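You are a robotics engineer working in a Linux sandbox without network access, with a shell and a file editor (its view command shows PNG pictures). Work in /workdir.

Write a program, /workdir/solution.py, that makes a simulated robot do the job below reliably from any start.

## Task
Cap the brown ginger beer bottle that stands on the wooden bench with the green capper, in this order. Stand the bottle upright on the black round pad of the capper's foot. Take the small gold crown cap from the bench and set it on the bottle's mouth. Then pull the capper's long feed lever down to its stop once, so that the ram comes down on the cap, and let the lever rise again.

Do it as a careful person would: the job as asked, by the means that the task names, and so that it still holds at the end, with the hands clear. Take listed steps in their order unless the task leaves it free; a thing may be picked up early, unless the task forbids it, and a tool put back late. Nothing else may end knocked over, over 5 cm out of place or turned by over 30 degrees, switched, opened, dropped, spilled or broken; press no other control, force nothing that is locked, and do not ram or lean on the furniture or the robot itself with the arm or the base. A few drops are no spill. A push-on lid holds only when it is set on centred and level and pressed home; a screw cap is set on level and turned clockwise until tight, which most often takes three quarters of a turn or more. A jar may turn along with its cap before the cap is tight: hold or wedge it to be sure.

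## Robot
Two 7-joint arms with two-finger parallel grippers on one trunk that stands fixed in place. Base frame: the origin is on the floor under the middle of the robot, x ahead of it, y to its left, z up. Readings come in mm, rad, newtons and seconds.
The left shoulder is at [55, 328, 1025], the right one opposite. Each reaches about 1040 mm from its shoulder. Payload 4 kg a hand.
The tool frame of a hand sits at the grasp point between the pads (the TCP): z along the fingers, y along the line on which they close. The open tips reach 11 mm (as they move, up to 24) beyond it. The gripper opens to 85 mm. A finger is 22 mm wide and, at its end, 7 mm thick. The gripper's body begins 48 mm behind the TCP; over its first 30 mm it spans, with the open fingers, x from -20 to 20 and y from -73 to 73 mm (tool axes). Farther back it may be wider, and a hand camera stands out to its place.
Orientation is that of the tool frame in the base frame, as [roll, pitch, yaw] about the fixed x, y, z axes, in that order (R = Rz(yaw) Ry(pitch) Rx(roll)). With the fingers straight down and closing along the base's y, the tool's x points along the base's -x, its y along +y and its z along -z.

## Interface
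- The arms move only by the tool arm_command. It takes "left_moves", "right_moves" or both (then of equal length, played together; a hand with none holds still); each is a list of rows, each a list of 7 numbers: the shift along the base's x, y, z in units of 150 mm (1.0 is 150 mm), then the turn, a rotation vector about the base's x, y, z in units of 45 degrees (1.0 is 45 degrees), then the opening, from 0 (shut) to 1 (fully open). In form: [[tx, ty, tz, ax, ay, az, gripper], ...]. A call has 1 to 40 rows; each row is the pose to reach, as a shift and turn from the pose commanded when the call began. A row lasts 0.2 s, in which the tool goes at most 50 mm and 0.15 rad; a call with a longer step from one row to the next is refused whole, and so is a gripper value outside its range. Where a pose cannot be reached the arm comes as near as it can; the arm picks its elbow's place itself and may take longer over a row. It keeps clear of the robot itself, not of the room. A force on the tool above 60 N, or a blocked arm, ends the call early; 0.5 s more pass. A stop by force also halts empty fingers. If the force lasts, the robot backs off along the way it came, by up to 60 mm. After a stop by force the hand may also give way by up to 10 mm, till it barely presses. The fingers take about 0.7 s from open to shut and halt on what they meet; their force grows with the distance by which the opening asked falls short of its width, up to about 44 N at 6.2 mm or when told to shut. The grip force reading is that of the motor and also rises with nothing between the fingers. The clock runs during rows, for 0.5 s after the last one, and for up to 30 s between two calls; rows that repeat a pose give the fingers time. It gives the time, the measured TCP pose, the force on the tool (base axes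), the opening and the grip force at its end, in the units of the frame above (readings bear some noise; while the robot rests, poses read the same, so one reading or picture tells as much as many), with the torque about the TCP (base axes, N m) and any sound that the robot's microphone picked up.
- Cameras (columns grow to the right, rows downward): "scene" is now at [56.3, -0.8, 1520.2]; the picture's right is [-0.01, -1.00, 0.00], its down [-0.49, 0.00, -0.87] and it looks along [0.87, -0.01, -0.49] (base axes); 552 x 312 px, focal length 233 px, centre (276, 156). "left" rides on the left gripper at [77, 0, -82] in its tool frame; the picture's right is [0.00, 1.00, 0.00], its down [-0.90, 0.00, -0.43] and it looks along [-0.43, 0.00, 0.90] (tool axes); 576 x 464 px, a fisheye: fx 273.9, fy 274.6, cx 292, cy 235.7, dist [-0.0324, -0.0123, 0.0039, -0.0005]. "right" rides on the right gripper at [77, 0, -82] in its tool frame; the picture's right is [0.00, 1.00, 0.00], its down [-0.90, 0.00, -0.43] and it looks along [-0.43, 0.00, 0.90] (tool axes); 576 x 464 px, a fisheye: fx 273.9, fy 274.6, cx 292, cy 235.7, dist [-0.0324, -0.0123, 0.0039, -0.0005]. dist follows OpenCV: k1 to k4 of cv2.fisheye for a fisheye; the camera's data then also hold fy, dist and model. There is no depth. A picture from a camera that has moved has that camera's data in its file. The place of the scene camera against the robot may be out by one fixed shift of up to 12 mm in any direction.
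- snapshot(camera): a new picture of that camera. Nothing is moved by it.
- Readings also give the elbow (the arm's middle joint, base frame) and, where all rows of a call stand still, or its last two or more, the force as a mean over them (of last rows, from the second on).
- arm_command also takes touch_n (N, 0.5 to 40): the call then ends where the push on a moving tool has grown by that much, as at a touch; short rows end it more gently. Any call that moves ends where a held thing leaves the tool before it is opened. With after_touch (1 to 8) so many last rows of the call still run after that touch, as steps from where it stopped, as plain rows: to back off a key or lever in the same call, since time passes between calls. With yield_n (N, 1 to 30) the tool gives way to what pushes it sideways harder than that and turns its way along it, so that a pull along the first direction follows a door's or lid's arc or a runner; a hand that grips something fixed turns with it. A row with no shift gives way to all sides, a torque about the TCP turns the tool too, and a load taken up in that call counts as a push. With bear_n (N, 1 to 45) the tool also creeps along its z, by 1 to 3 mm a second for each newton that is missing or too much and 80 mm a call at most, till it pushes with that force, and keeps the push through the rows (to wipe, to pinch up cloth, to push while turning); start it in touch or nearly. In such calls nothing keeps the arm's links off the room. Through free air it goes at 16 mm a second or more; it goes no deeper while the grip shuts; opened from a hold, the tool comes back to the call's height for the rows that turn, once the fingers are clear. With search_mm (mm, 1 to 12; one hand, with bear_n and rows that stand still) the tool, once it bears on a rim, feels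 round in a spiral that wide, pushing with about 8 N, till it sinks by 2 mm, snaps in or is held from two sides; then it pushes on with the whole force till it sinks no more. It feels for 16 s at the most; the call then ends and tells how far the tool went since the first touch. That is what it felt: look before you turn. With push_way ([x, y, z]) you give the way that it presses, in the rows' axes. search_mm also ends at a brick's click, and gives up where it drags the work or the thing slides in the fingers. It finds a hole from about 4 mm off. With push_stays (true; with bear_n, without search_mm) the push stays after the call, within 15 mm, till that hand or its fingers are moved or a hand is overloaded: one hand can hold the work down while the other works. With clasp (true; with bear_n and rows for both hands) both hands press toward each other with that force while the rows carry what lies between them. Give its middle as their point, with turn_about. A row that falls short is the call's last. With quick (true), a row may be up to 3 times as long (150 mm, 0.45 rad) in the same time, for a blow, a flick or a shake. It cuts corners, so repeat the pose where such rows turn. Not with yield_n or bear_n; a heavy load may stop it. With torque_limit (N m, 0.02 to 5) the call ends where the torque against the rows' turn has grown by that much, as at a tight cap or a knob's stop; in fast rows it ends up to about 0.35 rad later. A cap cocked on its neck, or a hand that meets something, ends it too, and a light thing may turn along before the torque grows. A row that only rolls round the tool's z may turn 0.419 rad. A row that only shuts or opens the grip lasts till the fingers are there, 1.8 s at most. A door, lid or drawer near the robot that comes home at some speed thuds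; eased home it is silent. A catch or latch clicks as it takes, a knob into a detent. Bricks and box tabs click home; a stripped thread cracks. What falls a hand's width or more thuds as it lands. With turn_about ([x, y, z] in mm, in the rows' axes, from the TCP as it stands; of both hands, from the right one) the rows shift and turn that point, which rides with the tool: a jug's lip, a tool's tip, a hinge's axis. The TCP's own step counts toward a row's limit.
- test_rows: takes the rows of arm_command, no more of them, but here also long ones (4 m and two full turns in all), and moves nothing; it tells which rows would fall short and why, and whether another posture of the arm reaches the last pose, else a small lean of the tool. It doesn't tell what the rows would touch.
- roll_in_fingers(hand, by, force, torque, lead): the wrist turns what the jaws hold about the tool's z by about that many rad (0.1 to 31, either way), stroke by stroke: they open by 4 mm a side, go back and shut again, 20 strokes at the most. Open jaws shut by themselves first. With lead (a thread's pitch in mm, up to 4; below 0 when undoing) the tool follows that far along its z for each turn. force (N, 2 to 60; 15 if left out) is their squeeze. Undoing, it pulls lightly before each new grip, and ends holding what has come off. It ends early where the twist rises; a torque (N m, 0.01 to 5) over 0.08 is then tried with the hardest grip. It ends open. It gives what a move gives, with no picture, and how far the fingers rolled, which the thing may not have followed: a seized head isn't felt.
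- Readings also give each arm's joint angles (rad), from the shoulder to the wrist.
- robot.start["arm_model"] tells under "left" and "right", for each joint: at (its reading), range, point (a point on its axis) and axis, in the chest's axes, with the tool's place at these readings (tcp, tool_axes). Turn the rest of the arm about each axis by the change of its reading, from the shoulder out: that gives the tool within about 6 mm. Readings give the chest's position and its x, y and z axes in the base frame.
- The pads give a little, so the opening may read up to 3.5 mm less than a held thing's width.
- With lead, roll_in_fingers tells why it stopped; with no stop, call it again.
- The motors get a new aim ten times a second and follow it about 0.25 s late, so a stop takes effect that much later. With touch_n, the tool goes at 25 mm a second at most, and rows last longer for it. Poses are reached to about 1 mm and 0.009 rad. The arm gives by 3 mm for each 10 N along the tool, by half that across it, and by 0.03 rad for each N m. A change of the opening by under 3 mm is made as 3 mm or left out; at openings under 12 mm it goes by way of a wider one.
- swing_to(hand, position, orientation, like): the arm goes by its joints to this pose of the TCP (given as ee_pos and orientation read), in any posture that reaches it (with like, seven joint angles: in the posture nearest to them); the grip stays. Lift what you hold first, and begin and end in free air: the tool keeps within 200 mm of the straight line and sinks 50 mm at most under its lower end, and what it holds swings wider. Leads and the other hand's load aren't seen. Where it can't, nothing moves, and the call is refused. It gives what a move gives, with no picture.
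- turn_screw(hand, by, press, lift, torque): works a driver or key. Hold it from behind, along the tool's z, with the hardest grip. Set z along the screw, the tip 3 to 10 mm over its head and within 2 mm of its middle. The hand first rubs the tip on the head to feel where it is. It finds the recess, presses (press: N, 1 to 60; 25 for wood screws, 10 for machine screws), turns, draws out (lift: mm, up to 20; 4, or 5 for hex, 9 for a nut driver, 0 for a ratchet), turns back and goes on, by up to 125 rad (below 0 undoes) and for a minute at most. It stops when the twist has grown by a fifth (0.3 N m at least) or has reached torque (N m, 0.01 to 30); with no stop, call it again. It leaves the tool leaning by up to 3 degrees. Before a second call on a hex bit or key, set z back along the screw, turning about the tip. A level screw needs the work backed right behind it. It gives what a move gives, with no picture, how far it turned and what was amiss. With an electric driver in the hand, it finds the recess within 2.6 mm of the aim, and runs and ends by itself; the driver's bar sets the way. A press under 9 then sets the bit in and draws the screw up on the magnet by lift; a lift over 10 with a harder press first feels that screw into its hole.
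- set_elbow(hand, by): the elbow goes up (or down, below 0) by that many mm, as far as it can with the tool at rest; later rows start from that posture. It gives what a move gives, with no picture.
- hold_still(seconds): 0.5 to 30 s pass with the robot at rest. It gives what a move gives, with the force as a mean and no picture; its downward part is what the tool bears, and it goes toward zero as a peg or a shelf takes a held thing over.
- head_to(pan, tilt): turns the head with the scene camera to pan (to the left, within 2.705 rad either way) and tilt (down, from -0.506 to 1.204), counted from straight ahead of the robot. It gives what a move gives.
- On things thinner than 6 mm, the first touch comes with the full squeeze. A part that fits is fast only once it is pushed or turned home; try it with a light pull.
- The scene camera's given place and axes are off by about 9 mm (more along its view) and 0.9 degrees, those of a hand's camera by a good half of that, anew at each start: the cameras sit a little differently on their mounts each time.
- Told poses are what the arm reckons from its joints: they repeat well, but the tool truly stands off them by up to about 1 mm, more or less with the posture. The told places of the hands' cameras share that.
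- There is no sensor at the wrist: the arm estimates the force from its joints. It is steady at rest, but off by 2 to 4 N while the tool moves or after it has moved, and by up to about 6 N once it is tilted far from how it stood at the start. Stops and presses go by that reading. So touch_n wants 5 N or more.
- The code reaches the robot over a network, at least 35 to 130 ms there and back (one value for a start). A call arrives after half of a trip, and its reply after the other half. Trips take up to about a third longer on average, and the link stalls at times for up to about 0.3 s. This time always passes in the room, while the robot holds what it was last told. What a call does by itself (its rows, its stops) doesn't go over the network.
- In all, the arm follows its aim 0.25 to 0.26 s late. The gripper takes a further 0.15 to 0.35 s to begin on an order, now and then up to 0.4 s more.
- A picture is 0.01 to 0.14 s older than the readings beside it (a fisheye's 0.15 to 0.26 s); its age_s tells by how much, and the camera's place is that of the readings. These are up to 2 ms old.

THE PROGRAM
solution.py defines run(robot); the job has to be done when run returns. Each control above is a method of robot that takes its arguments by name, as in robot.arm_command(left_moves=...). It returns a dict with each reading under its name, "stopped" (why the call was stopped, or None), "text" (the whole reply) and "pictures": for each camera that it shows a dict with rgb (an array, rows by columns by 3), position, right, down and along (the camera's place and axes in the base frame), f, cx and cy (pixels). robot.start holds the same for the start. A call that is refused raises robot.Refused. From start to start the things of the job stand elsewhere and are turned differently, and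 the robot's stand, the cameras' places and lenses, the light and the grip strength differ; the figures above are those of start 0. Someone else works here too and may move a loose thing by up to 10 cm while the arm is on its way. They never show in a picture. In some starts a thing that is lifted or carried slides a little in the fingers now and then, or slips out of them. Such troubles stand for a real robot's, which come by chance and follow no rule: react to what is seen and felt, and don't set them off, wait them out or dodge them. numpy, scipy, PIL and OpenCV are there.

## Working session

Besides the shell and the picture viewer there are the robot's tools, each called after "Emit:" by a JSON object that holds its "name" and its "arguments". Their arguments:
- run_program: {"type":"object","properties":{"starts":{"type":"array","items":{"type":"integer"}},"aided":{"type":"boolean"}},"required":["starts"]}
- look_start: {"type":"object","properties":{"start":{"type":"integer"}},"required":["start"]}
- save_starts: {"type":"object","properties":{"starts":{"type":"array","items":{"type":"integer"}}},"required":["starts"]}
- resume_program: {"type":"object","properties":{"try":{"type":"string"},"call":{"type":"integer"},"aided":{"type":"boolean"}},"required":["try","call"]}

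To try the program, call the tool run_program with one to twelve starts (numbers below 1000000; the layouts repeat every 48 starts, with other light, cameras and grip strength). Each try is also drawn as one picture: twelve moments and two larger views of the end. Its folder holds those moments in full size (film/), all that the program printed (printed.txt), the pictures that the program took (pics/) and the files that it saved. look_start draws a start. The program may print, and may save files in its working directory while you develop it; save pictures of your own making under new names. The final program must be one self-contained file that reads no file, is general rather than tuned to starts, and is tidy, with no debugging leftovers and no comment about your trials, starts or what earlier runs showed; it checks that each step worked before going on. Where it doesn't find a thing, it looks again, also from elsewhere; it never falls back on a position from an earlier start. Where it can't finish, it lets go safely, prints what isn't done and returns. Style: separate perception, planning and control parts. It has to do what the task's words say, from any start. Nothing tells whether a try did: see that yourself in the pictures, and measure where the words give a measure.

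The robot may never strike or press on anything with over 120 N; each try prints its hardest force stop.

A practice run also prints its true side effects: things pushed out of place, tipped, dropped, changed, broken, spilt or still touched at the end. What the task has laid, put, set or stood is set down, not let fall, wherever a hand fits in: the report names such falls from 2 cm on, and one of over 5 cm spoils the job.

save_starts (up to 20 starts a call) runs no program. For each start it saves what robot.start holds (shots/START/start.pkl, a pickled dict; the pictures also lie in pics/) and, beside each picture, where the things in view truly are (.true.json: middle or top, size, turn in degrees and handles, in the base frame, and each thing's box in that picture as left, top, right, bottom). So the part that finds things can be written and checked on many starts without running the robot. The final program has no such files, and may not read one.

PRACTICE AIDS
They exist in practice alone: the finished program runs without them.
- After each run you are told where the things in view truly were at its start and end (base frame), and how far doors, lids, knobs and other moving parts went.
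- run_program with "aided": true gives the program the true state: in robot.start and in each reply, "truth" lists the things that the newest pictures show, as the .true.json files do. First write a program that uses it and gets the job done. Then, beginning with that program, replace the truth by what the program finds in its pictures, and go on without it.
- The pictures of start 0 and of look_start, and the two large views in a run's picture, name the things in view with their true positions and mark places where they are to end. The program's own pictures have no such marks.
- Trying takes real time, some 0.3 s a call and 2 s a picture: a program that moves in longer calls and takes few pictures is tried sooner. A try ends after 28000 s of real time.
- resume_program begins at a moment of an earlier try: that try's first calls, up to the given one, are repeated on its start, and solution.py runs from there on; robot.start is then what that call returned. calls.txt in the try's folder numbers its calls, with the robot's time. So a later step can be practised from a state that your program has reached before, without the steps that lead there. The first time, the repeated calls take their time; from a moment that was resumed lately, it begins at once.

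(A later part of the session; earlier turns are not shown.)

```bash
cd /workdir; head -c 29500 src/d_plan.py
```

```text
# ======================================================================== planning

GOOD_ROOM = 32.0
FAIR_ROOM = 15.0
LEAST_ROOM = 4.0
LEAST_LEEWAY = 0.1
WRIST_TO_TCP = 310.0
SITE_DOUBT = 15.0
STRAY_RADIUS = 145.0

BODY_GRIP_HEIGHT = 85.0
NECK_GRIP_HEIGHT = 198.0
NECK_OPENING = 55.0
BOTTLE_IN_HAND = np.array([0.0, 0.0, 3.0])
BOTTLE_LIFT = 31.0
CAP_PITCH = np.radians(29.0)
CAP_VIEW_PITCH = np.radians(13.0)
CAP_OPENING = 44.0
CAP_LIFT = 32.0
UNDER_BELL_Z = BELL_Z - 12.5
FLIP_PITCH = np.radians(20.0)
FLIP_X = -210.0
LEVER_OPENING = 60.0
LEVER_STAND_OFF = 85.0
LEVER_IN_HAND = np.array([0.0, 0.0, 4.0])
HANDY_PLACES = [(-195, 0), (-195, 95), (-110, 135), (-195, -95), (-110, -135), (-205, 190), (-30, 125), (-30, -125)]


@dataclass
class Leg:
    """The way from one key pose to the next: how often to check it, and what the hand may come near.

    With `wide`, the arm keeps off every place to which the loose bottle may have been moved.
    """
    samples: int
    opening: float
    near: tuple = ()
    met: tuple = ()
    without: tuple = ()
    wide: bool = False
    doubt: float = 0.0


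ROAMING = Leg(5, FULL_OPENING, wide=True, doubt=SITE_DOUBT)


@dataclass
class Sketch:
    """One way to do a task: named key poses of the tool, and how little it is liked."""
    keys: dict
    cost: float
    choice: tuple = ()

    @property
    def first(self):
        return next(iter(self.keys.values()))


@dataclass
class Task:
    """The ways to do a step. draw(place, choice) sketches one; the first leg is the way to its first key."""
    draw: object
    place: np.ndarray
    choices: list
    legs: list
    width: float = 0.0
    detour: str = None

    def sketch(self, place, choice):
        sketch = self.draw(place, choice)
        return sketch and Sketch(sketch.keys, sketch.cost, choice)

    @cached_property
    def sketches(self):
        return [s for s in (self.sketch(self.place, choice) for choice in self.choices) if s]


@dataclass
class Plan:
    """A sketch for one hand, with the trail of postures that leads there and that of the other arm."""
    hand: str
    sketch: Sketch
    posture: np.ndarray
    room: float
    score: float
    trail: np.ndarray = None
    task: Task = None
    aside: np.ndarray = None
    place: np.ndarray = None


def appraise(arm, sketches, q, legs):
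    """Track each sketch from its first posture in q, as the arm would.

    legs gives the number of samples and the space on the way to each key. Returns the
    indices of the sketches that get through, their least room and their merit.
    """
    rows = np.arange(len(sketches))
    if not len(rows):
        return rows, rows, rows
    p = np.array([[key.p for key in s.keys.values()] for s in sketches])
    R = np.array([[key.R for key in s.keys.values()] for s in sketches])
    room, ease = legs[0][1].clearance(q), arm.ease(q)
    keep = room > LEAST_ROOM
    rows, q, room, ease = rows[keep], q[keep], room[keep], ease[keep]
    for k, (samples, space) in enumerate(legs[1:]):
        twist = rotvec(R[:, k + 1] @ R[:, k].transpose(0, 2, 1))
        for part in np.arange(1, samples + 1) / samples:
            if not len(rows):
                return rows, room, room
            aim = p[rows, k] + part * (p[rows, k + 1] - p[rows, k])
            after, reached = arm.solve(q, aim, turn(part * twist[rows]) @ R[rows, k], 3)
            reached &= np.abs(after - q).max(1) < 0.6
            room, ease = np.minimum(room, space.clearance(after)), np.minimum(ease, arm.ease(after))
            keep = reached & (room > LEAST_ROOM) & (ease > LEAST_LEEWAY)
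            rows, q, room, ease = rows[keep], after[keep], room[keep], ease[keep]
    merit = np.minimum(room, GOOD_ROOM) + 50 * np.minimum(ease, 0.3) - [sketches[i].cost for i in rows]
    return rows, room, merit


def rank(hand, arm, sketches, legs, now, rng, seeds=9):
    """Plans for the sketches, best first."""
    def in_reach(sketch):
        wrists = np.array([key.p - WRIST_TO_TCP * key.R[:, 2] for key in sketch.keys.values()])
        spans = np.linalg.norm(wrists - arm.points[1], axis=1)
        return 245 < spans.min() and spans.max() < 728
    sketches = [s for s in sketches if in_reach(s)]
    if not sketches:
        return []
    which, q = first_postures(arm, [s.first for s in sketches], now, rng, seeds)
    rows, room, merit = appraise(arm, [sketches[i] for i in which], q, legs)
    score = merit - 1.5 * np.abs(q[rows] - now).max(1)
    return [Plan(hand, sketches[which[rows[i]]], q[rows[i]], room[i], score[i]) for i in np.argsort(-score)[:80]]


def first_postures(arm, poses, now, rng, seeds):
    """Some postures for each pose, and the index of the pose for each; like poses share theirs."""
    p, R = np.array([pose.p for pose in poses]), np.array([pose.R for pose in poses])
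    tags = np.round(np.hstack([p, 100 * R.reshape(-1, 9)]))
    _, leaders, group = np.unique(tags, axis=0, return_index=True, return_inverse=True)
    tries = 3 * seeds
    leaders = np.repeat(leaders, tries)
    q = rng.uniform(arm.low + 0.3, arm.high - 0.3, (len(leaders), 7))
    q[:, 1] *= 0.6
    q[::tries] = now
    q, reached = arm.solve(q, p[leaders], R[leaders], 25)
    q = (q + np.pi) % (2 * np.pi) - np.pi
    elbow_up = arm.forward(q)[2][:, 3, 2] > arm.points[1, 2] - 60
    good = (reached & elbow_up & (arm.ease(q) > LEAST_LEEWAY)).reshape(-1, tries)
    picks = [(i, g * tries + k) for i, g in enumerate(group.ravel()) for k in np.flatnonzero(good[g])[:seeds]]
    picks = np.array(picks, int).reshape(-1, 2)
    return picks[:, 0], q[picks[:, 1]]


class Router:
    """A tree of the ways that one arm can take from its present posture.

    The arm answers any motion of its tool with the least motion of its joints. So along each
    branch the tool goes as on a straight line in joint space, and the joints are tracked the
    way the arm will move them.
    """

    WISHED_ROOM = 55.0
    NEEDED_ROOM = 16.0

    def __init__(self, space, start, rng):
        self.space, self.arm, self.rng = space, space.arm, rng
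        self.trails = [start[None]]
        self.nodes, self.costs, self.rooms = start[None], np.zeros(1), space.clearance(start)

    def grow(self, sources, targets, goals=False):
        """Add branches from the source nodes toward the targets.

        Returns for each its new node (or -1) and whether the tool got there.
        """
        first, n = self.nodes[sources], len(sources)
        q, room, cost = first.copy(), self.rooms[sources], self.costs[sources]
        span, part = np.abs(targets - first).max(1) + 1e-9, np.zeros(n)
        end_room = self.space.clearance(targets) - 4 if goals else np.full(n, np.inf)
        steps, alive = [[] for _ in range(n)], np.arange(n)
        while len(alive):
            stride = np.clip(room[alive] / 800, 0.02, 0.08)
            ahead = np.minimum(1, part[alive] + stride / span[alive])
            p, R, _, _ = self.arm.forward(first[alive] + ahead[:, None] * (targets - first)[alive])
            after, fine = self.arm.solve(q[alive], p, R, 2)
            moved, free = np.abs(after - q[alive]).max(1), self.space.clearance(after)
            needed = np.minimum(self.rooms[0] - 1.5 + 40 * np.linalg.norm(after - self.nodes[0], axis=1),
                                end_room[alive] + 40 * (1 - ahead) * span[alive])
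            fine &= free >= np.minimum(needed, self.NEEDED_ROOM)
            fine &= (moved < 1.7 * stride) & (self.arm.ease(after) > np.minimum(LEAST_LEEWAY, self.arm.ease(q[alive])))
            alive = alive[fine]
            q[alive], room[alive], part[alive] = after[fine], free[fine], ahead[fine]
            cost[alive] += moved[fine] * (1 + (np.maximum(self.WISHED_ROOM - free[fine], 0) / 9) ** 2)
            for i in alive:
                steps[i].append(q[i].copy())
            alive = alive[part[alive] < 1]
        kept = np.array([len(s) > 3 for s in steps]) & (room > self.NEEDED_ROOM + 6) | (part >= 1)
        new = np.where(kept, len(self.nodes) + np.cumsum(kept) - 1, -1)
        self.trails += [np.vstack([self.trails[sources[i]], *steps[i]]) for i in np.flatnonzero(kept)]
        self.nodes = np.vstack([self.nodes, q[kept]])
        self.costs, self.rooms = np.append(self.costs, cost[kept]), np.append(self.rooms, room[kept])
        return new, part >= 1

    def explore(self, goals, count):
        """Branch out at random, mostly on the way to the goals. Returns the new nodes."""
        rng = self.rng
        a = self.nodes[rng.integers(len(self.nodes), size=count) * (rng.random(count) < 0.6)]
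        b = goals[rng.integers(len(goals), size=count)]
        share = rng.random((count, 1)) * (rng.random((count, 1)) < 0.7)
        targets = a + share * (b - a) + rng.choice([0.25, 0.5, 0.9], (count, 1)) * rng.normal(size=(count, 7))
        targets = np.clip(targets, self.arm.low + 0.25, self.arm.high - 0.25)
        ways = np.abs(targets[:, None] - self.nodes).max(2)
        new, _ = self.grow(np.argmin(2 * ways + 0.5 * self.costs, axis=1), targets)
        return new[new >= 0]

    def arrivals(self, goals, count=110):
        """Round by round, the nodes at which the tool has come to a goal's pose, and those goals."""
        sources, which = np.zeros(len(goals), int), np.arange(len(goals))
        while True:
            new, there = self.grow(sources, goals[which], goals=True)
            yield new[there], which[there]
            fresh = self.explore(goals, count)
            sources = self.rng.choice(fresh, count) if len(fresh) else np.zeros(count, int)
            ways = np.abs(self.nodes[sources, None] - goals).max(2)
            which = np.argmin(ways + 1.5 * self.rng.random(ways.shape), axis=1)


def route(now, plans, legs, rng, rounds=12):
    """The best of the plans that the arm can get to, with the trail of postures that leads there."""
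    router, best = Router(legs[0][1], now, rng), None
    arrivals = router.arrivals(np.array([plan.posture for plan in plans]))
    for k, (nodes, which) in zip(range(rounds), arrivals):
        sketches = [plans[i].sketch for i in which]
        for i, room, merit in zip(*appraise(router.arm, sketches, router.nodes[nodes], legs)):
            score = merit - 0.6 * router.costs[nodes[i]]
            if best is None or score > best.score:
                best = Plan(plans[0].hand, sketches[i], router.nodes[nodes[i]], room, score, router.trails[nodes[i]])
        if best and best.score > plans[0].score - 2.5 * k:
            break
    return best


def survey_keys(choice):
    """Key poses (site frame) from which a hand's camera sees the capper's foot, rolled three ways."""
    azimuth, pitch, roll, distance = choice

    def view(more_pitch, more_roll, nearer):
        R = attitude(azimuth, pitch + more_pitch) @ turn([0, 0, roll + more_roll])
        return placed([0, 0, distance - nearer], [-20, 0, PAD_Z], R)
    return {"first": view(0.1, -0.9, 0), "second": view(-0.1, 0, 0), "third": view(0.1, 0.9, 20)}


def bottle_keys(foot, choice):
    """Key poses (site frame) that take the bottle by its body from where it stands to the pad."""
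    take, put, pitch, back, stand_off = choice

    def held(point, azimuth):
        return placed(BOTTLE_IN_HAND, point + BODY_GRIP_HEIGHT * UP, attitude(azimuth, pitch))
    high = BENCH_Z + BOTTLE_LIFT
    lifted = np.array([foot[0], foot[1], high])
    grip, stood = held(foot, take), held(PAD_Z * UP, put)
    return {"look": grip.shifted(-stand_off * heading(take) + 200 * UP),
            "near": grip.shifted(-66 * heading(take) + 8 * UP),
            "grip": grip,
            "lifted": held(lifted, take),
            "drawn": held(lifted - back * heading(take), take),
            "before": held(high * UP - 75 * heading(put), put),
            "over": held(high * UP, put),
            "down": stood,
            "out": stood.shifted(-66 * heading(put) + 8 * UP),
            "clear": stood.shifted(-85 * heading(put) + 110 * UP)}


def cap_in_hand(pitch):
    """Where the middle of the cap's lower rim is to lie in the tool frame: at the fingers' lowest corner."""
    corner = np.array([-11.0, 0.0, finger_reach(2 * CAP_RADIUS)])
    ahead = np.interp(np.degrees(pitch), [30, 60, 90], [-3, 3, 11])
    return corner + attitude(0.0, pitch).T @ np.array([ahead, 0.0, -0.5])


def pick_keys(cap, take, back):
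    """Key poses (site frame) that pick the cap up from where it lies."""
    grip = placed(cap_in_hand(CAP_PITCH), cap, attitude(take, CAP_PITCH))
    lifted = grip.shifted((BENCH_Z + CAP_LIFT - cap[2]) * UP)
    return {"look": grip.shifted(70 * UP - 30 * heading(take)),
            "near": grip.shifted(12 * UP),
            "grip": grip,
            "lifted": lifted,
            "drawn": lifted.shifted(-back * heading(take) + 10 * UP)}


def cap_keys(cap, choice):
    """Key poses (site frame) that take the cap from where it lies to the bottle's mouth.

    The fingers pass level under the bell. The cap's front is then raised, and clears the mouth.
    """
    take, put, back = choice
    local, mouth = cap_in_hand(CAP_PITCH), (PAD_Z + BOTTLE_HEIGHT) * UP

    def held(height, short, pitch):
        return placed(local, height - short * heading(put), attitude(put, pitch))
    return {**pick_keys(cap, take, back),
            "below": held((BENCH_Z + CAP_LIFT + 20) * UP, 120, CAP_PITCH),
            "abreast": held(mouth - 60 * UP, 70, CAP_VIEW_PITCH),
            "facing": held(mouth + 2 * UP, 48, CAP_VIEW_PITCH),
            "entry": held((UNDER_BELL_Z + local[0]) * UP, 34, 0.0),
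            "under bell": held((UNDER_BELL_Z + local[0]) * UP, 2.5, 0.0),
            "down": held(mouth - CAP_DEPTH * UP, 0, CAP_PITCH),
            "clear": held(mouth - CAP_DEPTH * UP, 90, CAP_PITCH)}


def flip_keys(cap, choice):
    """Key poses (site frame) that roll an upturned cap over and lay it down, the camera beyond the bench's edge."""
    take, put, back, way, y = choice
    R = [attitude(put, FLIP_PITCH) @ turn([0, 0, way * roll]) for roll in (0, np.pi / 2, np.pi)]
    down = placed([11.0, 0.0, finger_reach(2 * CAP_RADIUS)], [FLIP_X, y, BENCH_Z], R[2])
    high = down.p + 65 * UP
    return {**pick_keys(cap, take, back),
            "raised": Pose(high, R[0]), "on edge": Pose(high, R[1]), "rolled": Pose(high, R[2]),
            "down": down, "clear": down.shifted(120 * UP)}


def shift_keys(foot, choice):
    """Key poses (site frame) that take the bottle by its neck and stand it at another place."""
    take, pitch, twist, x, y = choice
    grip = Pose(foot + NECK_GRIP_HEIGHT * UP, attitude(take, pitch))
    down = Pose(np.array([x, y, BENCH_Z + NECK_GRIP_HEIGHT]), attitude(take + twist, pitch))
    return {"look": grip.shifted(90 * UP - 90 * heading(take)),
            "near": grip.shifted(50 * UP - 20 * heading(take)),
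            "grip": grip,
            "lifted": grip.shifted((BENCH_Z + BOTTLE_LIFT - foot[2]) * UP),
            "over": down.shifted(BOTTLE_LIFT * UP),
            "down": down,
            "clear": down.shifted(90 * UP - 30 * heading(take + twist))}


def slide_keys(cap, choice):
    """Key poses (site frame) that put the shut fingers' lowest corner on the cap and slide it along."""
    take, pitch, twist, x, y = choice
    corner = np.array([-11.0, 0.0, finger_reach(0.0)])
    grip = placed(corner, cap + CAP_HEIGHT * UP, attitude(take, pitch))
    down = placed(corner, [x, y, cap[2] + CAP_HEIGHT], attitude(take + twist, pitch))
    return {"look": grip.shifted(70 * UP - 30 * heading(take)), "near": grip.shifted(20 * UP), "grip": grip,
            "down": down, "clear": down.shifted(70 * UP)}


def lever_frame(angle):
    """The lever's grip, pulled down by angle: x out along the lever, z against the pull."""
    lean = LEVER_REST + angle
    out = np.array([-np.sin(lean), 0.0, np.cos(lean)])
    back = np.array([np.cos(lean), 0.0, np.sin(lean)])
    return Pose(LEVER_PIVOT + LEVER_GRIP * out, np.column_stack([out, np.cross(back, out), back]))


def lever_hold(angle, choice):
    around, lean, roll = choice
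    R = turn([around, 0, 0]) @ turn([0, lean, 0]) @ turn([0, 0, roll])
    return lever_frame(angle).carry(placed(LEVER_IN_HAND, np.zeros(3), R))


def lever_keys(choice):
    """Key poses (site frame) that take the lever's grip and pull it down."""
    grip = lever_hold(0.0, choice)
    pulls = {f"pull {k}": lever_hold(k / 3 * LEVER_STROKE, choice) for k in (1, 2, 3)}
    return {"look": grip.shifted(-LEVER_STAND_OFF * grip.R[:, 2]), "grip": grip, **pulls}


def bottle_room(*way):
    """The gaps between the tall furniture and a bottle whose foot goes through the points (site frame)."""
    feet = np.concatenate([np.linspace(a, b, 12) for a, b in zip(way, way[1:])])
    tall = [b for name in ("fruit press", "can crusher", "column", "walls") for b in WORKSHOP[name]]
    return np.min([distance_to(feet + z * UP, tall) - r for z, r in ((5, 30), (60, 30), (120, 30), (200, 14))], 0)


def stands_level(foot, cap):
    """Whether a bottle that is set down at a point (site frame) has only the bench under it."""
    low = WORKSHOP["foot"] + WORKSHOP["plates"] + ([] if cap is None else [post(*cap[:2], CAP_RADIUS, (905, 912))])
    return distance_to(np.array([foot[0], foot[1], BENCH_Z + 5]), low) > BOTTLE_RADIUS + 4


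def ways_out(kind, pose):
    """Ways by which an open hand can leave, from the given pose, a thing that it no longer holds."""
    ways = [[(25, 10)]] if kind is THE_CAP else [[(66, 0), (80, 100)], [(45, 45), (60, 130)], [(10, 60), (10, 150)]]
    return [[pose.shifted(up * UP - back * facing(pose)[:, 0]) for back, up in way] for way in ways]


def down_at(cap, opening):
    """How a leg is checked on which the fingers are down at the cap."""
    under, beside = (("foot",), ()) if on_foot(cap) else ((), ("foot",))
    return dict(opening=opening, near=("bottle", "plates", "can crusher") + beside, met=("bench",) + under)


def cap_legs(cap, *samples):
    """The legs on which the cap is picked up, and more, with so many samples each, that carry it low over the bench."""
    return ([Leg(0, CAP_OPENING)] + [Leg(n, **down_at(cap, CAP_OPENING)) for n in (2, 1, 1)]
            + [Leg(n, 2 * CAP_RADIUS, met=("bench", "foot", "plates")) for n in (3, *samples)])


def in_degrees(*ranges):
    return itertools.product(*(np.radians(list(r)) for r in ranges))


class Tasks:
    """Draws up the ways in which each step can be done."""

    def __init__(self, world):
        self.world = world

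    def sketch(self, keys, cost):
        return Sketch({name: self.world.site.carry(pose) for name, pose in keys.items()}, cost)

    def survey(self):
        def draw(bottle, choice):
            return self.sketch(survey_keys(choice), 4 * abs(choice[0]) + 25 * hides_foot(bottle, choice[0]))

        def hides_foot(bottle, azimuth):
            line = np.linspace(60, 200, 8)[:, None] * -heading(azimuth)
            return bottle is not None and np.linalg.norm((line - bottle)[:, :2], axis=1).min() < 58
        choices = [(azimuth, pitch, roll, distance)
                   for azimuth, roll in in_degrees(range(-75, 76, 15), (0, 90, 180, 270))
                   for pitch, distance in ((0.8, 410), (1.0, 350))]
        return Task(draw, self.world.local(THE_BOTTLE), choices, 3 * [ROAMING])

    def view(self, target, pitches, distance):
        def draw(place, choice):
            azimuth, pitch, roll = choice
            R = attitude(azimuth, pitch) @ turn([0, 0, roll])
            return self.sketch({"look": placed([0, 0, distance], place, R)}, 4 * abs(azimuth) + roll)
        choices = list(in_degrees(range(-90, 91, 15), pitches, (0, 180)))
        return Task(draw, np.array(target, float), choices, [ROAMING])

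    def bottle(self, foot):
        def draw(place, choice):
            keys = bottle_keys(place, choice)
            room = bottle_room(*(keys[name].apply(BOTTLE_IN_HAND) - BODY_GRIP_HEIGHT * UP
                                 for name in ("lifted", "drawn", "before", "over")))
            if room.min() < min(LEAST_ROOM, room[0] - 0.5):
                return None
            take, put, _, back, stand_off = choice
            cost = 3 * abs(put) + 2 * abs(take - put) + back / 40 + (110 - stand_off) / 10
            return self.sketch(keys, cost + max(0.0, 16 - room[6:].min()))
        choices = [(*c, *more) for c in in_degrees(range(-135, 136, 15), (-50, -35, -20, 0, 20, 35, 50), (12, 27))
                   for more in ((0, 110), (90, 110), (0, 66)) if abs(c[0] - c[1]) < 1.6]
        close = dict(near=("column", "fruit press"), met=("bell",), without=("bottle",))
        legs = [Leg(0, FULL_OPENING, wide=True), Leg(5, FULL_OPENING, near=("bottle",)), Leg(2, FULL_OPENING, **close)]
        legs += [Leg(n, 2 * BOTTLE_RADIUS, **close) for n in (1, 2, 8, 2)]
        legs += [Leg(n, FULL_OPENING, **close) for n in (1, 2, 2)]
        return Task(draw, foot, choices, legs, width=59.0)

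    def cap(self, cap):
        def draw(place, choice):
            take, put, back = choice
            return self.sketch(cap_keys(place, choice), 7 * abs(put) + 2 * abs(take - put) + back / 40)
        choices = [(*c, back) for c in in_degrees(range(-135, 136, 15), (-50, -35, -20, 0, 20, 35))
                   for back in (0, 110) if abs(c[0] - c[1]) < 1.76]
        capping = dict(opening=2 * CAP_RADIUS, met=("bottle", "bell", "head"))
        return Task(draw, cap, choices, cap_legs(cap, 8) + [Leg(n, **capping) for n in (3, 2, 2, 1, 3, 2)], 33.0)

    def flip(self, cap):
        def draw(place, choice):
            take, put, back, _, y = choice
            cost = 7 * abs(put) + 2 * abs(take - put) + back / 40 + abs(y) / 40
            return self.sketch(flip_keys(place, choice), cost)
        choices = [(*c, *more) for c in in_degrees(range(-135, 136, 15), (-35, 0, 35)) if abs(c[0] - c[1]) < 1.76
                   for more in itertools.product((0, 110), (-1, 1), (-130, 0, 130))]
        return Task(draw, cap, choices, cap_legs(cap, 8, 5, 5, 2, 2), width=33.0, detour="flip")

    def of(self, kind, place):
        if kind is THE_BOTTLE:
            return self.bottle(place)
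        return self.flip(place) if self.world.cap_is_upturned else self.cap(place)

    def detour(self, kind, source, target):
        """The task of bringing a thing to another place on the bench; None if it can't go straight there."""
        if kind is THE_CAP:
            blocks = [b for part in WORKSHOP if part != "bench" for b in WORKSHOP[part]]
            room = distance_to(np.linspace(source, target, 30) + 4 * UP, blocks) - CAP_RADIUS
            name, keys, width, shut = "slide", slide_keys, 0.0, down_at(source, 0.0)
            legs = [Leg(0, CAP_OPENING), Leg(2, **down_at(source, CAP_OPENING))] + [Leg(n, **shut) for n in (1, 8, 2)]
        else:
            room = bottle_room(source + BOTTLE_LIFT * UP, target + BOTTLE_LIFT * UP)
            name, keys, width = "shift", shift_keys, 24.0
            legs = [Leg(0, NECK_OPENING, wide=True)]
            legs += [Leg(n, NECK_OPENING, near=("fruit press",), without=("bottle",)) for n in (3, 2, 1, 8, 1, 2)]
        if room.min() < min(LEAST_ROOM, room[0] - 0.5) or kind is THE_CAP and on_foot(source):
            return None
        choices = [(*c, *target[:2]) for c in in_degrees(range(-135, 136, 15), (30, 50, 70), (-40, 0, 40))]
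        return Task(lambda place, choice: self.sketch(keys(place, choice), 4 * abs(choice[2])),
                    source, choices, legs, width, name)

    def lever(self):
        def draw(_, choice):
            return self.sketch(lever_keys(choice), 22 * abs(np.cos(choice[0])) + 4 * abs(choice[1]))
        choices = list(in_degrees(range(-90, 91, 15), (0, -20, -40, -55), (0, 180)))
        legs = [Leg(0, LEVER_OPENING), Leg(2, LEVER_OPENING, without=("lever",))] + 3 * [Leg(3, 24.0, without=("lever",))]
        return Task(draw, None, choices, legs, 23.5)


class Planner:
    """Chooses the hand, its hold, its posture and its way there for a task."""

    def __init__(self, world, arms, posture_of):
        self.world, self.arms, self.posture_of = world, arms, posture_of
        self.tasks = Tasks(world)
        self.rng = np.random.default_rng(0)

    def bottle_obstacles(self, wide):
        foot, heights = self.world.local(THE_BOTTLE), (BENCH_Z, PAD_Z + BOTTLE_HEIGHT)
        if foot is None:
            return [block((-282, 120), (-450, 420), heights)]
        if wide and np.linalg.norm(foot[:2]) > 10:
            return [post(foot[0], foot[1], STRAY_RADIUS, (BENCH_Z, foot[2] + BOTTLE_HEIGHT))]
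        return bottle_blocks(foot)

    def space(self, hand, leg, alone=False):
        obstacles = {**WORKSHOP, "bottle": self.bottle_obstacles(leg.wide)}
        far = [name for name in obstacles if name not in leg.near + leg.met + leg.without]
        far, near, met = ([b for name in names for b in obstacles[name]] for names in (far, leg.near, leg.met))
        other = other_hand(hand)
        middles, radii = self.arms[other].spheres(self.posture_of(other), FULL_OPENING)
        other_arm = (middles[:, :1], radii[:1]) if alone else (middles, radii)
        return Space(self.arms[hand], self.world.site, far, near, met, other_arm, leg.opening, leg.doubt)

    def tracks(self, hand, task, alone=False):
        return [(leg.samples, self.space(hand, leg, alone)) for leg in task.legs]

    def options(self, hand, task):
        return rank(hand, self.arms[hand], task.sketches, self.tracks(hand, task, True), self.posture_of(hand), self.rng)

    def choose(self, task, liking):
        """The best plan for a task, or None. liking names the hands that may do it, each with a bonus."""
        options = {hand: self.options(hand, task) for hand in liking}
        hopes = {hand: plans[0].score + liking[hand] for hand, plans in options.items() if plans}
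        best, worth = None, -np.inf
        for hand in sorted(hopes, key=hopes.get, reverse=True):
            for alone, toll in ((False, 0), (True, 5), (True, 5)):
                if hopes[hand] - toll < worth + 4:
                    break
                plan = route(self.posture_of(hand), options[hand], self.tracks(hand, task, alone), self.rng)
                if plan is None or plan.score + liking[hand] - toll <= worth:
                    continue
                plan.task, plan.aside = task, self.make_way(plan) if alone else None
                if not alone or plan.aside is not None:
                    best, worth = plan, plan.score + liking[hand] - toll
                    if plan.room > options[hand][0].room - 5:
                        break
        return best

    def choose_hold(self, kind, liking, may_detour):
        """A plan that takes the thing for its step or, where that is cramped, to a handier place."""
        source = self.world.local(kind)
        direct = self.choose(self.tasks.of(kind, source), liking)
        room = direct.room if direct else 0.0
        if room >= FAIR_ROOM or not may_detour:
            return direct
        taken = [place for place in map(self.world.local, (THE_BOTTLE, THE_CAP)) if place is not None]
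        targets = [np.array([x, y, BENCH_Z]) for x, y in HANDY_PLACES]
        for target in sorted(targets, key=lambda target: np.linalg.norm(target - source)):
            task = self.tasks.detour(kind, source, target)
            if task is None or min(np.linalg.norm((target - place)[:2]) for place in taken) < 60:
                continue
            later = (plan for hand in liking for plan in self.options_from(kind, target, hand)[:1])
            if any(plan.room > max(room + 10, FAIR_ROOM + 3) for plan in later):
                detour = self.choose(task, liking)
                if detour and detour.room > room + 6:
                    return detour
        return direct

    def options_from(self, kind, place, hand):
        """The options that a hand would have if the thing stood at another place."""
        world = replace(self.world, places={**self.world.places, kind: self.world.site.apply(place)})
        return Planner(world, self.arms, self.posture_of).options(hand, self.tasks.of(kind, place))

    def make_way(self, plan):
        """A trail that takes the other arm out of a plan's way, or None."""
        arm, hand = self.arms[plan.hand], other_hand(plan.hand)
        work = arm.track(plan.posture, interpolate(list(plan.sketch.keys.values()), 40, 0.15))
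        middles, radii = arm.spheres(np.vstack([plan.trail[::-2], work]), FULL_OPENING)
        sweep = middles[:, radii > 18].reshape(1, -1, 3), np.tile(radii[radii > 18] + 10, len(middles))
        space, now = self.space(hand, ROAMING), self.posture_of(hand)

        def gaps(postures):
            return np.array([apart(*space.arm.spheres(q, FULL_OPENING), *sweep)[0] for q in postures])
        goals = np.clip(now + self.rng.normal(0, 1.1, (3000, 7)), space.arm.low + 0.3, space.arm.high - 0.3)
        goals = goals[(space.clearance(goals) > 35) & (space.arm.ease(goals) > 0.25)]
        goals = goals[np.argsort(np.abs(goals - now).max(1))[:400]]
        widths = gaps(goals)
        enough = min(40.0, widths.max(initial=0) - 4)
        if enough < 6:
            return None
        router, best, score = Router(space, now, self.rng), None, -np.inf
        for k in range(12):
            nodes = router.explore(goals[widths > enough][:40], 110)
            for node, gap in zip(nodes, gaps(router.nodes[nodes])):
                merit = min(gap - enough, 70) / 8 + min(router.rooms[node], 70) / 10 - router.costs[node]
                if gap > enough and merit > score:
     
```

```bash
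cd /workdir; tail -c +29501 src/d_plan.py; cat src/e_control.py
```

```text
               best, score = router.trails[node], merit
            if score > 12 - 2 * k:
                break
        return best

    def keeps_clear(self, hand, trail, leg):
        """Whether the arm, as it stands now, can follow the rest of a trail about as freely as planned."""
        arm, space = self.arms[hand], self.space(hand, leg)
        postures = arm.track(self.posture_of(hand), map(arm.pose, trail))[1:]
        roomy = space.clearance(postures) > np.minimum(space.clearance(trail) - 4, Router.NEEDED_ROOM - 4)
        return roomy.all() and (arm.ease(postures) > np.minimum(arm.ease(trail), LEAST_LEEWAY) - 0.04).all()

    def roomiest(self, hand, ways):
        """Of some short ways from where the arm stands, the one with most room."""
        arm, now = self.arms[hand], self.posture_of(hand)
        space = self.space(hand, Leg(0, FULL_OPENING, without=("bottle",)))

        def room(way):
            postures = arm.track(now, interpolate([arm.pose(now), *way], 15, 0.1))[1:]
            return min(space.clearance(postures).min(), 300 * arm.ease(postures).min())
        return max(ways, key=room)

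    def allows(self, plan):
        """Whether the arm, as it stands now at the first key, has room for the rest of the plan."""
        tracks = self.tracks(plan.hand, plan.task)
        _, room, _ = appraise(self.arms[plan.hand], [plan.sketch], self.posture_of(plan.hand)[None], tracks)
        return len(room) > 0 and room[0] > min(plan.room - 5, FAIR_ROOM - 3)


# ======================================================================== control

class Driver:
    """Moves the arms and keeps track of what they were told and what they report."""

    def __init__(self, robot):
        self.robot, self.reading = robot, robot.start
        self.aim = {hand: self.pose(hand) for hand in HANDS}
        self.opening = {hand: min(self.width(hand), FULL_OPENING) for hand in HANDS}

    def pose(self, hand):
        return Pose(np.array(self.reading[f"{hand}_ee_pos"], float),
                    Rotation.from_euler("xyz", self.reading[f"{hand}_orientation"]).as_matrix())

    def posture(self, hand):
        return np.array(self.reading[f"{hand}_joint angles"], float)

    def force(self, hand):
        return np.array(self.reading[f"{hand}_wrist_force"], float)

    def width(self, hand):
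        return self.reading[f"{hand}_gripper_width"]

    def rows(self, hand, poses):
        start, grip = self.aim[hand], self.opening[hand] / FULL_OPENING
        return [[*map(float, (pose.p - start.p) / 150), *map(float, rotvec(pose.R @ start.R.T) / (np.pi / 4)), grip]
                for pose in poses]

    def send(self, hand, poses, **options):
        """Play the poses, one for each row. Returns why the arm stopped early, or None."""
        for k in range(0, len(poses), 40):
            part = poses[k:k + 40]
            try:
                self.reading = self.robot.arm_command(**{f"{hand}_moves": self.rows(hand, part)}, **options)
            except self.robot.Refused as refusal:
                raise Setback(f"a move was refused: {refusal}") from refusal
            self.aim[hand] = self.pose(hand) if self.reading["stopped"] else part[-1]
            if self.reading["stopped"]:
                return self.reading["stopped"]
        return None

    def way(self, hand, keys, speed):
        return interpolate([self.aim[hand], *keys], 0.2 * speed, min(0.12, speed / 900))

    def move(self, hand, *keys, speed=110.0):
        """Go straight through the key poses at the given speed (mm/s), and come to rest."""
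        stopped = self.send(hand, self.way(hand, keys, speed) + 2 * [keys[-1]])
        if stopped:
            raise Setback(stopped)

    def feel(self, hand, key, force=6.0, speed=10.0):
        """Creep toward a pose till the force on the hand changes. Returns whether it did."""
        return self.send(hand, self.way(hand, [key], speed) + [key], touch_n=force) is not None

    def lower(self, hand, pose):
        """Feel down to about this pose, till two touches agree. Returns how far above it the hand stays."""
        height = np.inf
        for _ in range(5):
            self.feel(hand, pose.shifted(-8 * UP))
            before, height = height, self.aim[hand].p[2] - pose.p[2]
            if before - height < 1:
                break
        return height

    def grip(self, hand, opening):
        self.opening[hand] = opening
        self.send(hand, [self.aim[hand]])
        return self.width(hand)

    def turn_head(self, pan, tilt):
        self.reading = self.robot.head_to(pan=float(pan), tilt=float(tilt))

    def picture(self, camera):
        return self.robot.snapshot(camera=camera)["pictures"][camera]


class Hold:
    """A thing between the fingers: its pose in the tool frame as planned and as seen, and the keys it has passed."""

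    def __init__(self, driver, kind, plan):
        self.driver, self.kind, self.plan, self.hand = driver, kind, plan, plan.hand
        self.keys, self.width = plan.sketch.keys, driver.width(plan.hand)
        self.planned = self.seen = self.keys["grip"].inverse().carry(Pose(plan.place, facing(self.keys["grip"])))
        self.passed, self.first_share = [], None

    def holds(self):
        return abs(self.driver.width(self.hand) - self.width) < 5

    def key(self, name):
        """The tool pose that puts the thing where the plan's key pose was meant to put it.

        Under the bell, the fingers have to keep their height and attitude.
        """
        key = self.keys[name]
        if name in ("entry", "under bell"):
            return key.shifted(key.R @ (self.planned.p - self.seen.p) * [1, 1, 0])
        return key.carry(self.planned).carry(self.seen.inverse())

    def carry(self, *names, speed=80.0):
        for name in names:
            self.driver.move(self.hand, self.key(name), speed=speed)
            self.passed.append(name)
            if not self.holds():
                raise Setback(f"the {self.kind.name} has left the fingers")

    def watch(self, view):
        """Note how a view from the hand shows the thing lying in the fingers."""
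        pose, share = in_fingers(self.kind, view, self.seen, self.planned)
        self.first_share = self.first_share or share
        if not self.holds() or share < 0.45 * self.first_share:
            raise Setback(f"the {self.kind.name} has slipped in the fingers")
        self.seen = pose

    def way_back(self):
        """The tool poses, closely spaced, from where the hand is back to where the thing was lifted."""
        here = self.driver.aim[self.hand]
        return [here] + interpolate([here, *map(self.key, reversed(self.passed))], 10, 0.06)


class LeverHand:
    """A hand at the capper's lever. Angles are in degrees from the lever's rest."""

    def __init__(self, driver, site, plan):
        self.driver, self.site, self.plan, self.hand = driver, site, plan, plan.hand
        self.rest = np.degrees(LEVER_REST)

    def poses(self, angles):
        return [self.site.carry(lever_hold(np.radians(angle), self.plan.sketch.choice)) for angle in angles]

    def angle(self):
        x, _, z = self.site.local(self.driver.pose(self.hand).apply(LEVER_IN_HAND)) - LEVER_PIVOT
        return np.degrees(np.arctan2(-x, z)) - self.rest

    def holds(self):
        return self.driver.opening[self.hand] == 0 and abs(self.driver.width(self.hand) - self.plan.task.width) < 6

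    def take(self):
        self.driver.move(self.hand, *self.poses([0]), speed=60)
        self.driver.grip(self.hand, 0.0)
        if not self.holds():
            raise Setback("the fingers missed its grip")
        self.rest += self.angle()

    def pull(self):
        """Pull till the lever bears on its stop. Short of the stop's angle, a load is the cap's: pull on."""
        unloaded, stop = self.driver.force(self.hand), np.degrees(LEVER_STOP)
        self.driver.move(self.hand, *self.poses(range(3, 49, 3)), speed=80)
        for aim in np.arange(51, 72, 1.5):
            self.driver.move(self.hand, *self.poses([aim]), speed=40)
            beyond = self.angle() - stop
            back = self.site.R @ lever_frame(np.radians(self.angle())).R[:, 2]
            if (self.driver.force(self.hand) - unloaded) @ back > np.clip(28 - 14 * beyond, 12, 48):
                break
        if beyond < -1.2 or not self.holds():
            raise Setback("it did not come down to its stop")

    def release(self):
        """Let the lever rise in the hand, unless it has slipped out, and take the hand away."""
        if self.holds():
            self.driver.move(self.hand, *self.poses([*np.arange(self.angle(), 0, -3), 0]), speed=80)
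        self.driver.grip(self.hand, LEVER_OPENING)
        aim = self.driver.aim[self.hand]
        self.driver.move(self.hand, aim.shifted(-LEVER_STAND_OFF * aim.R[:, 2]))
```

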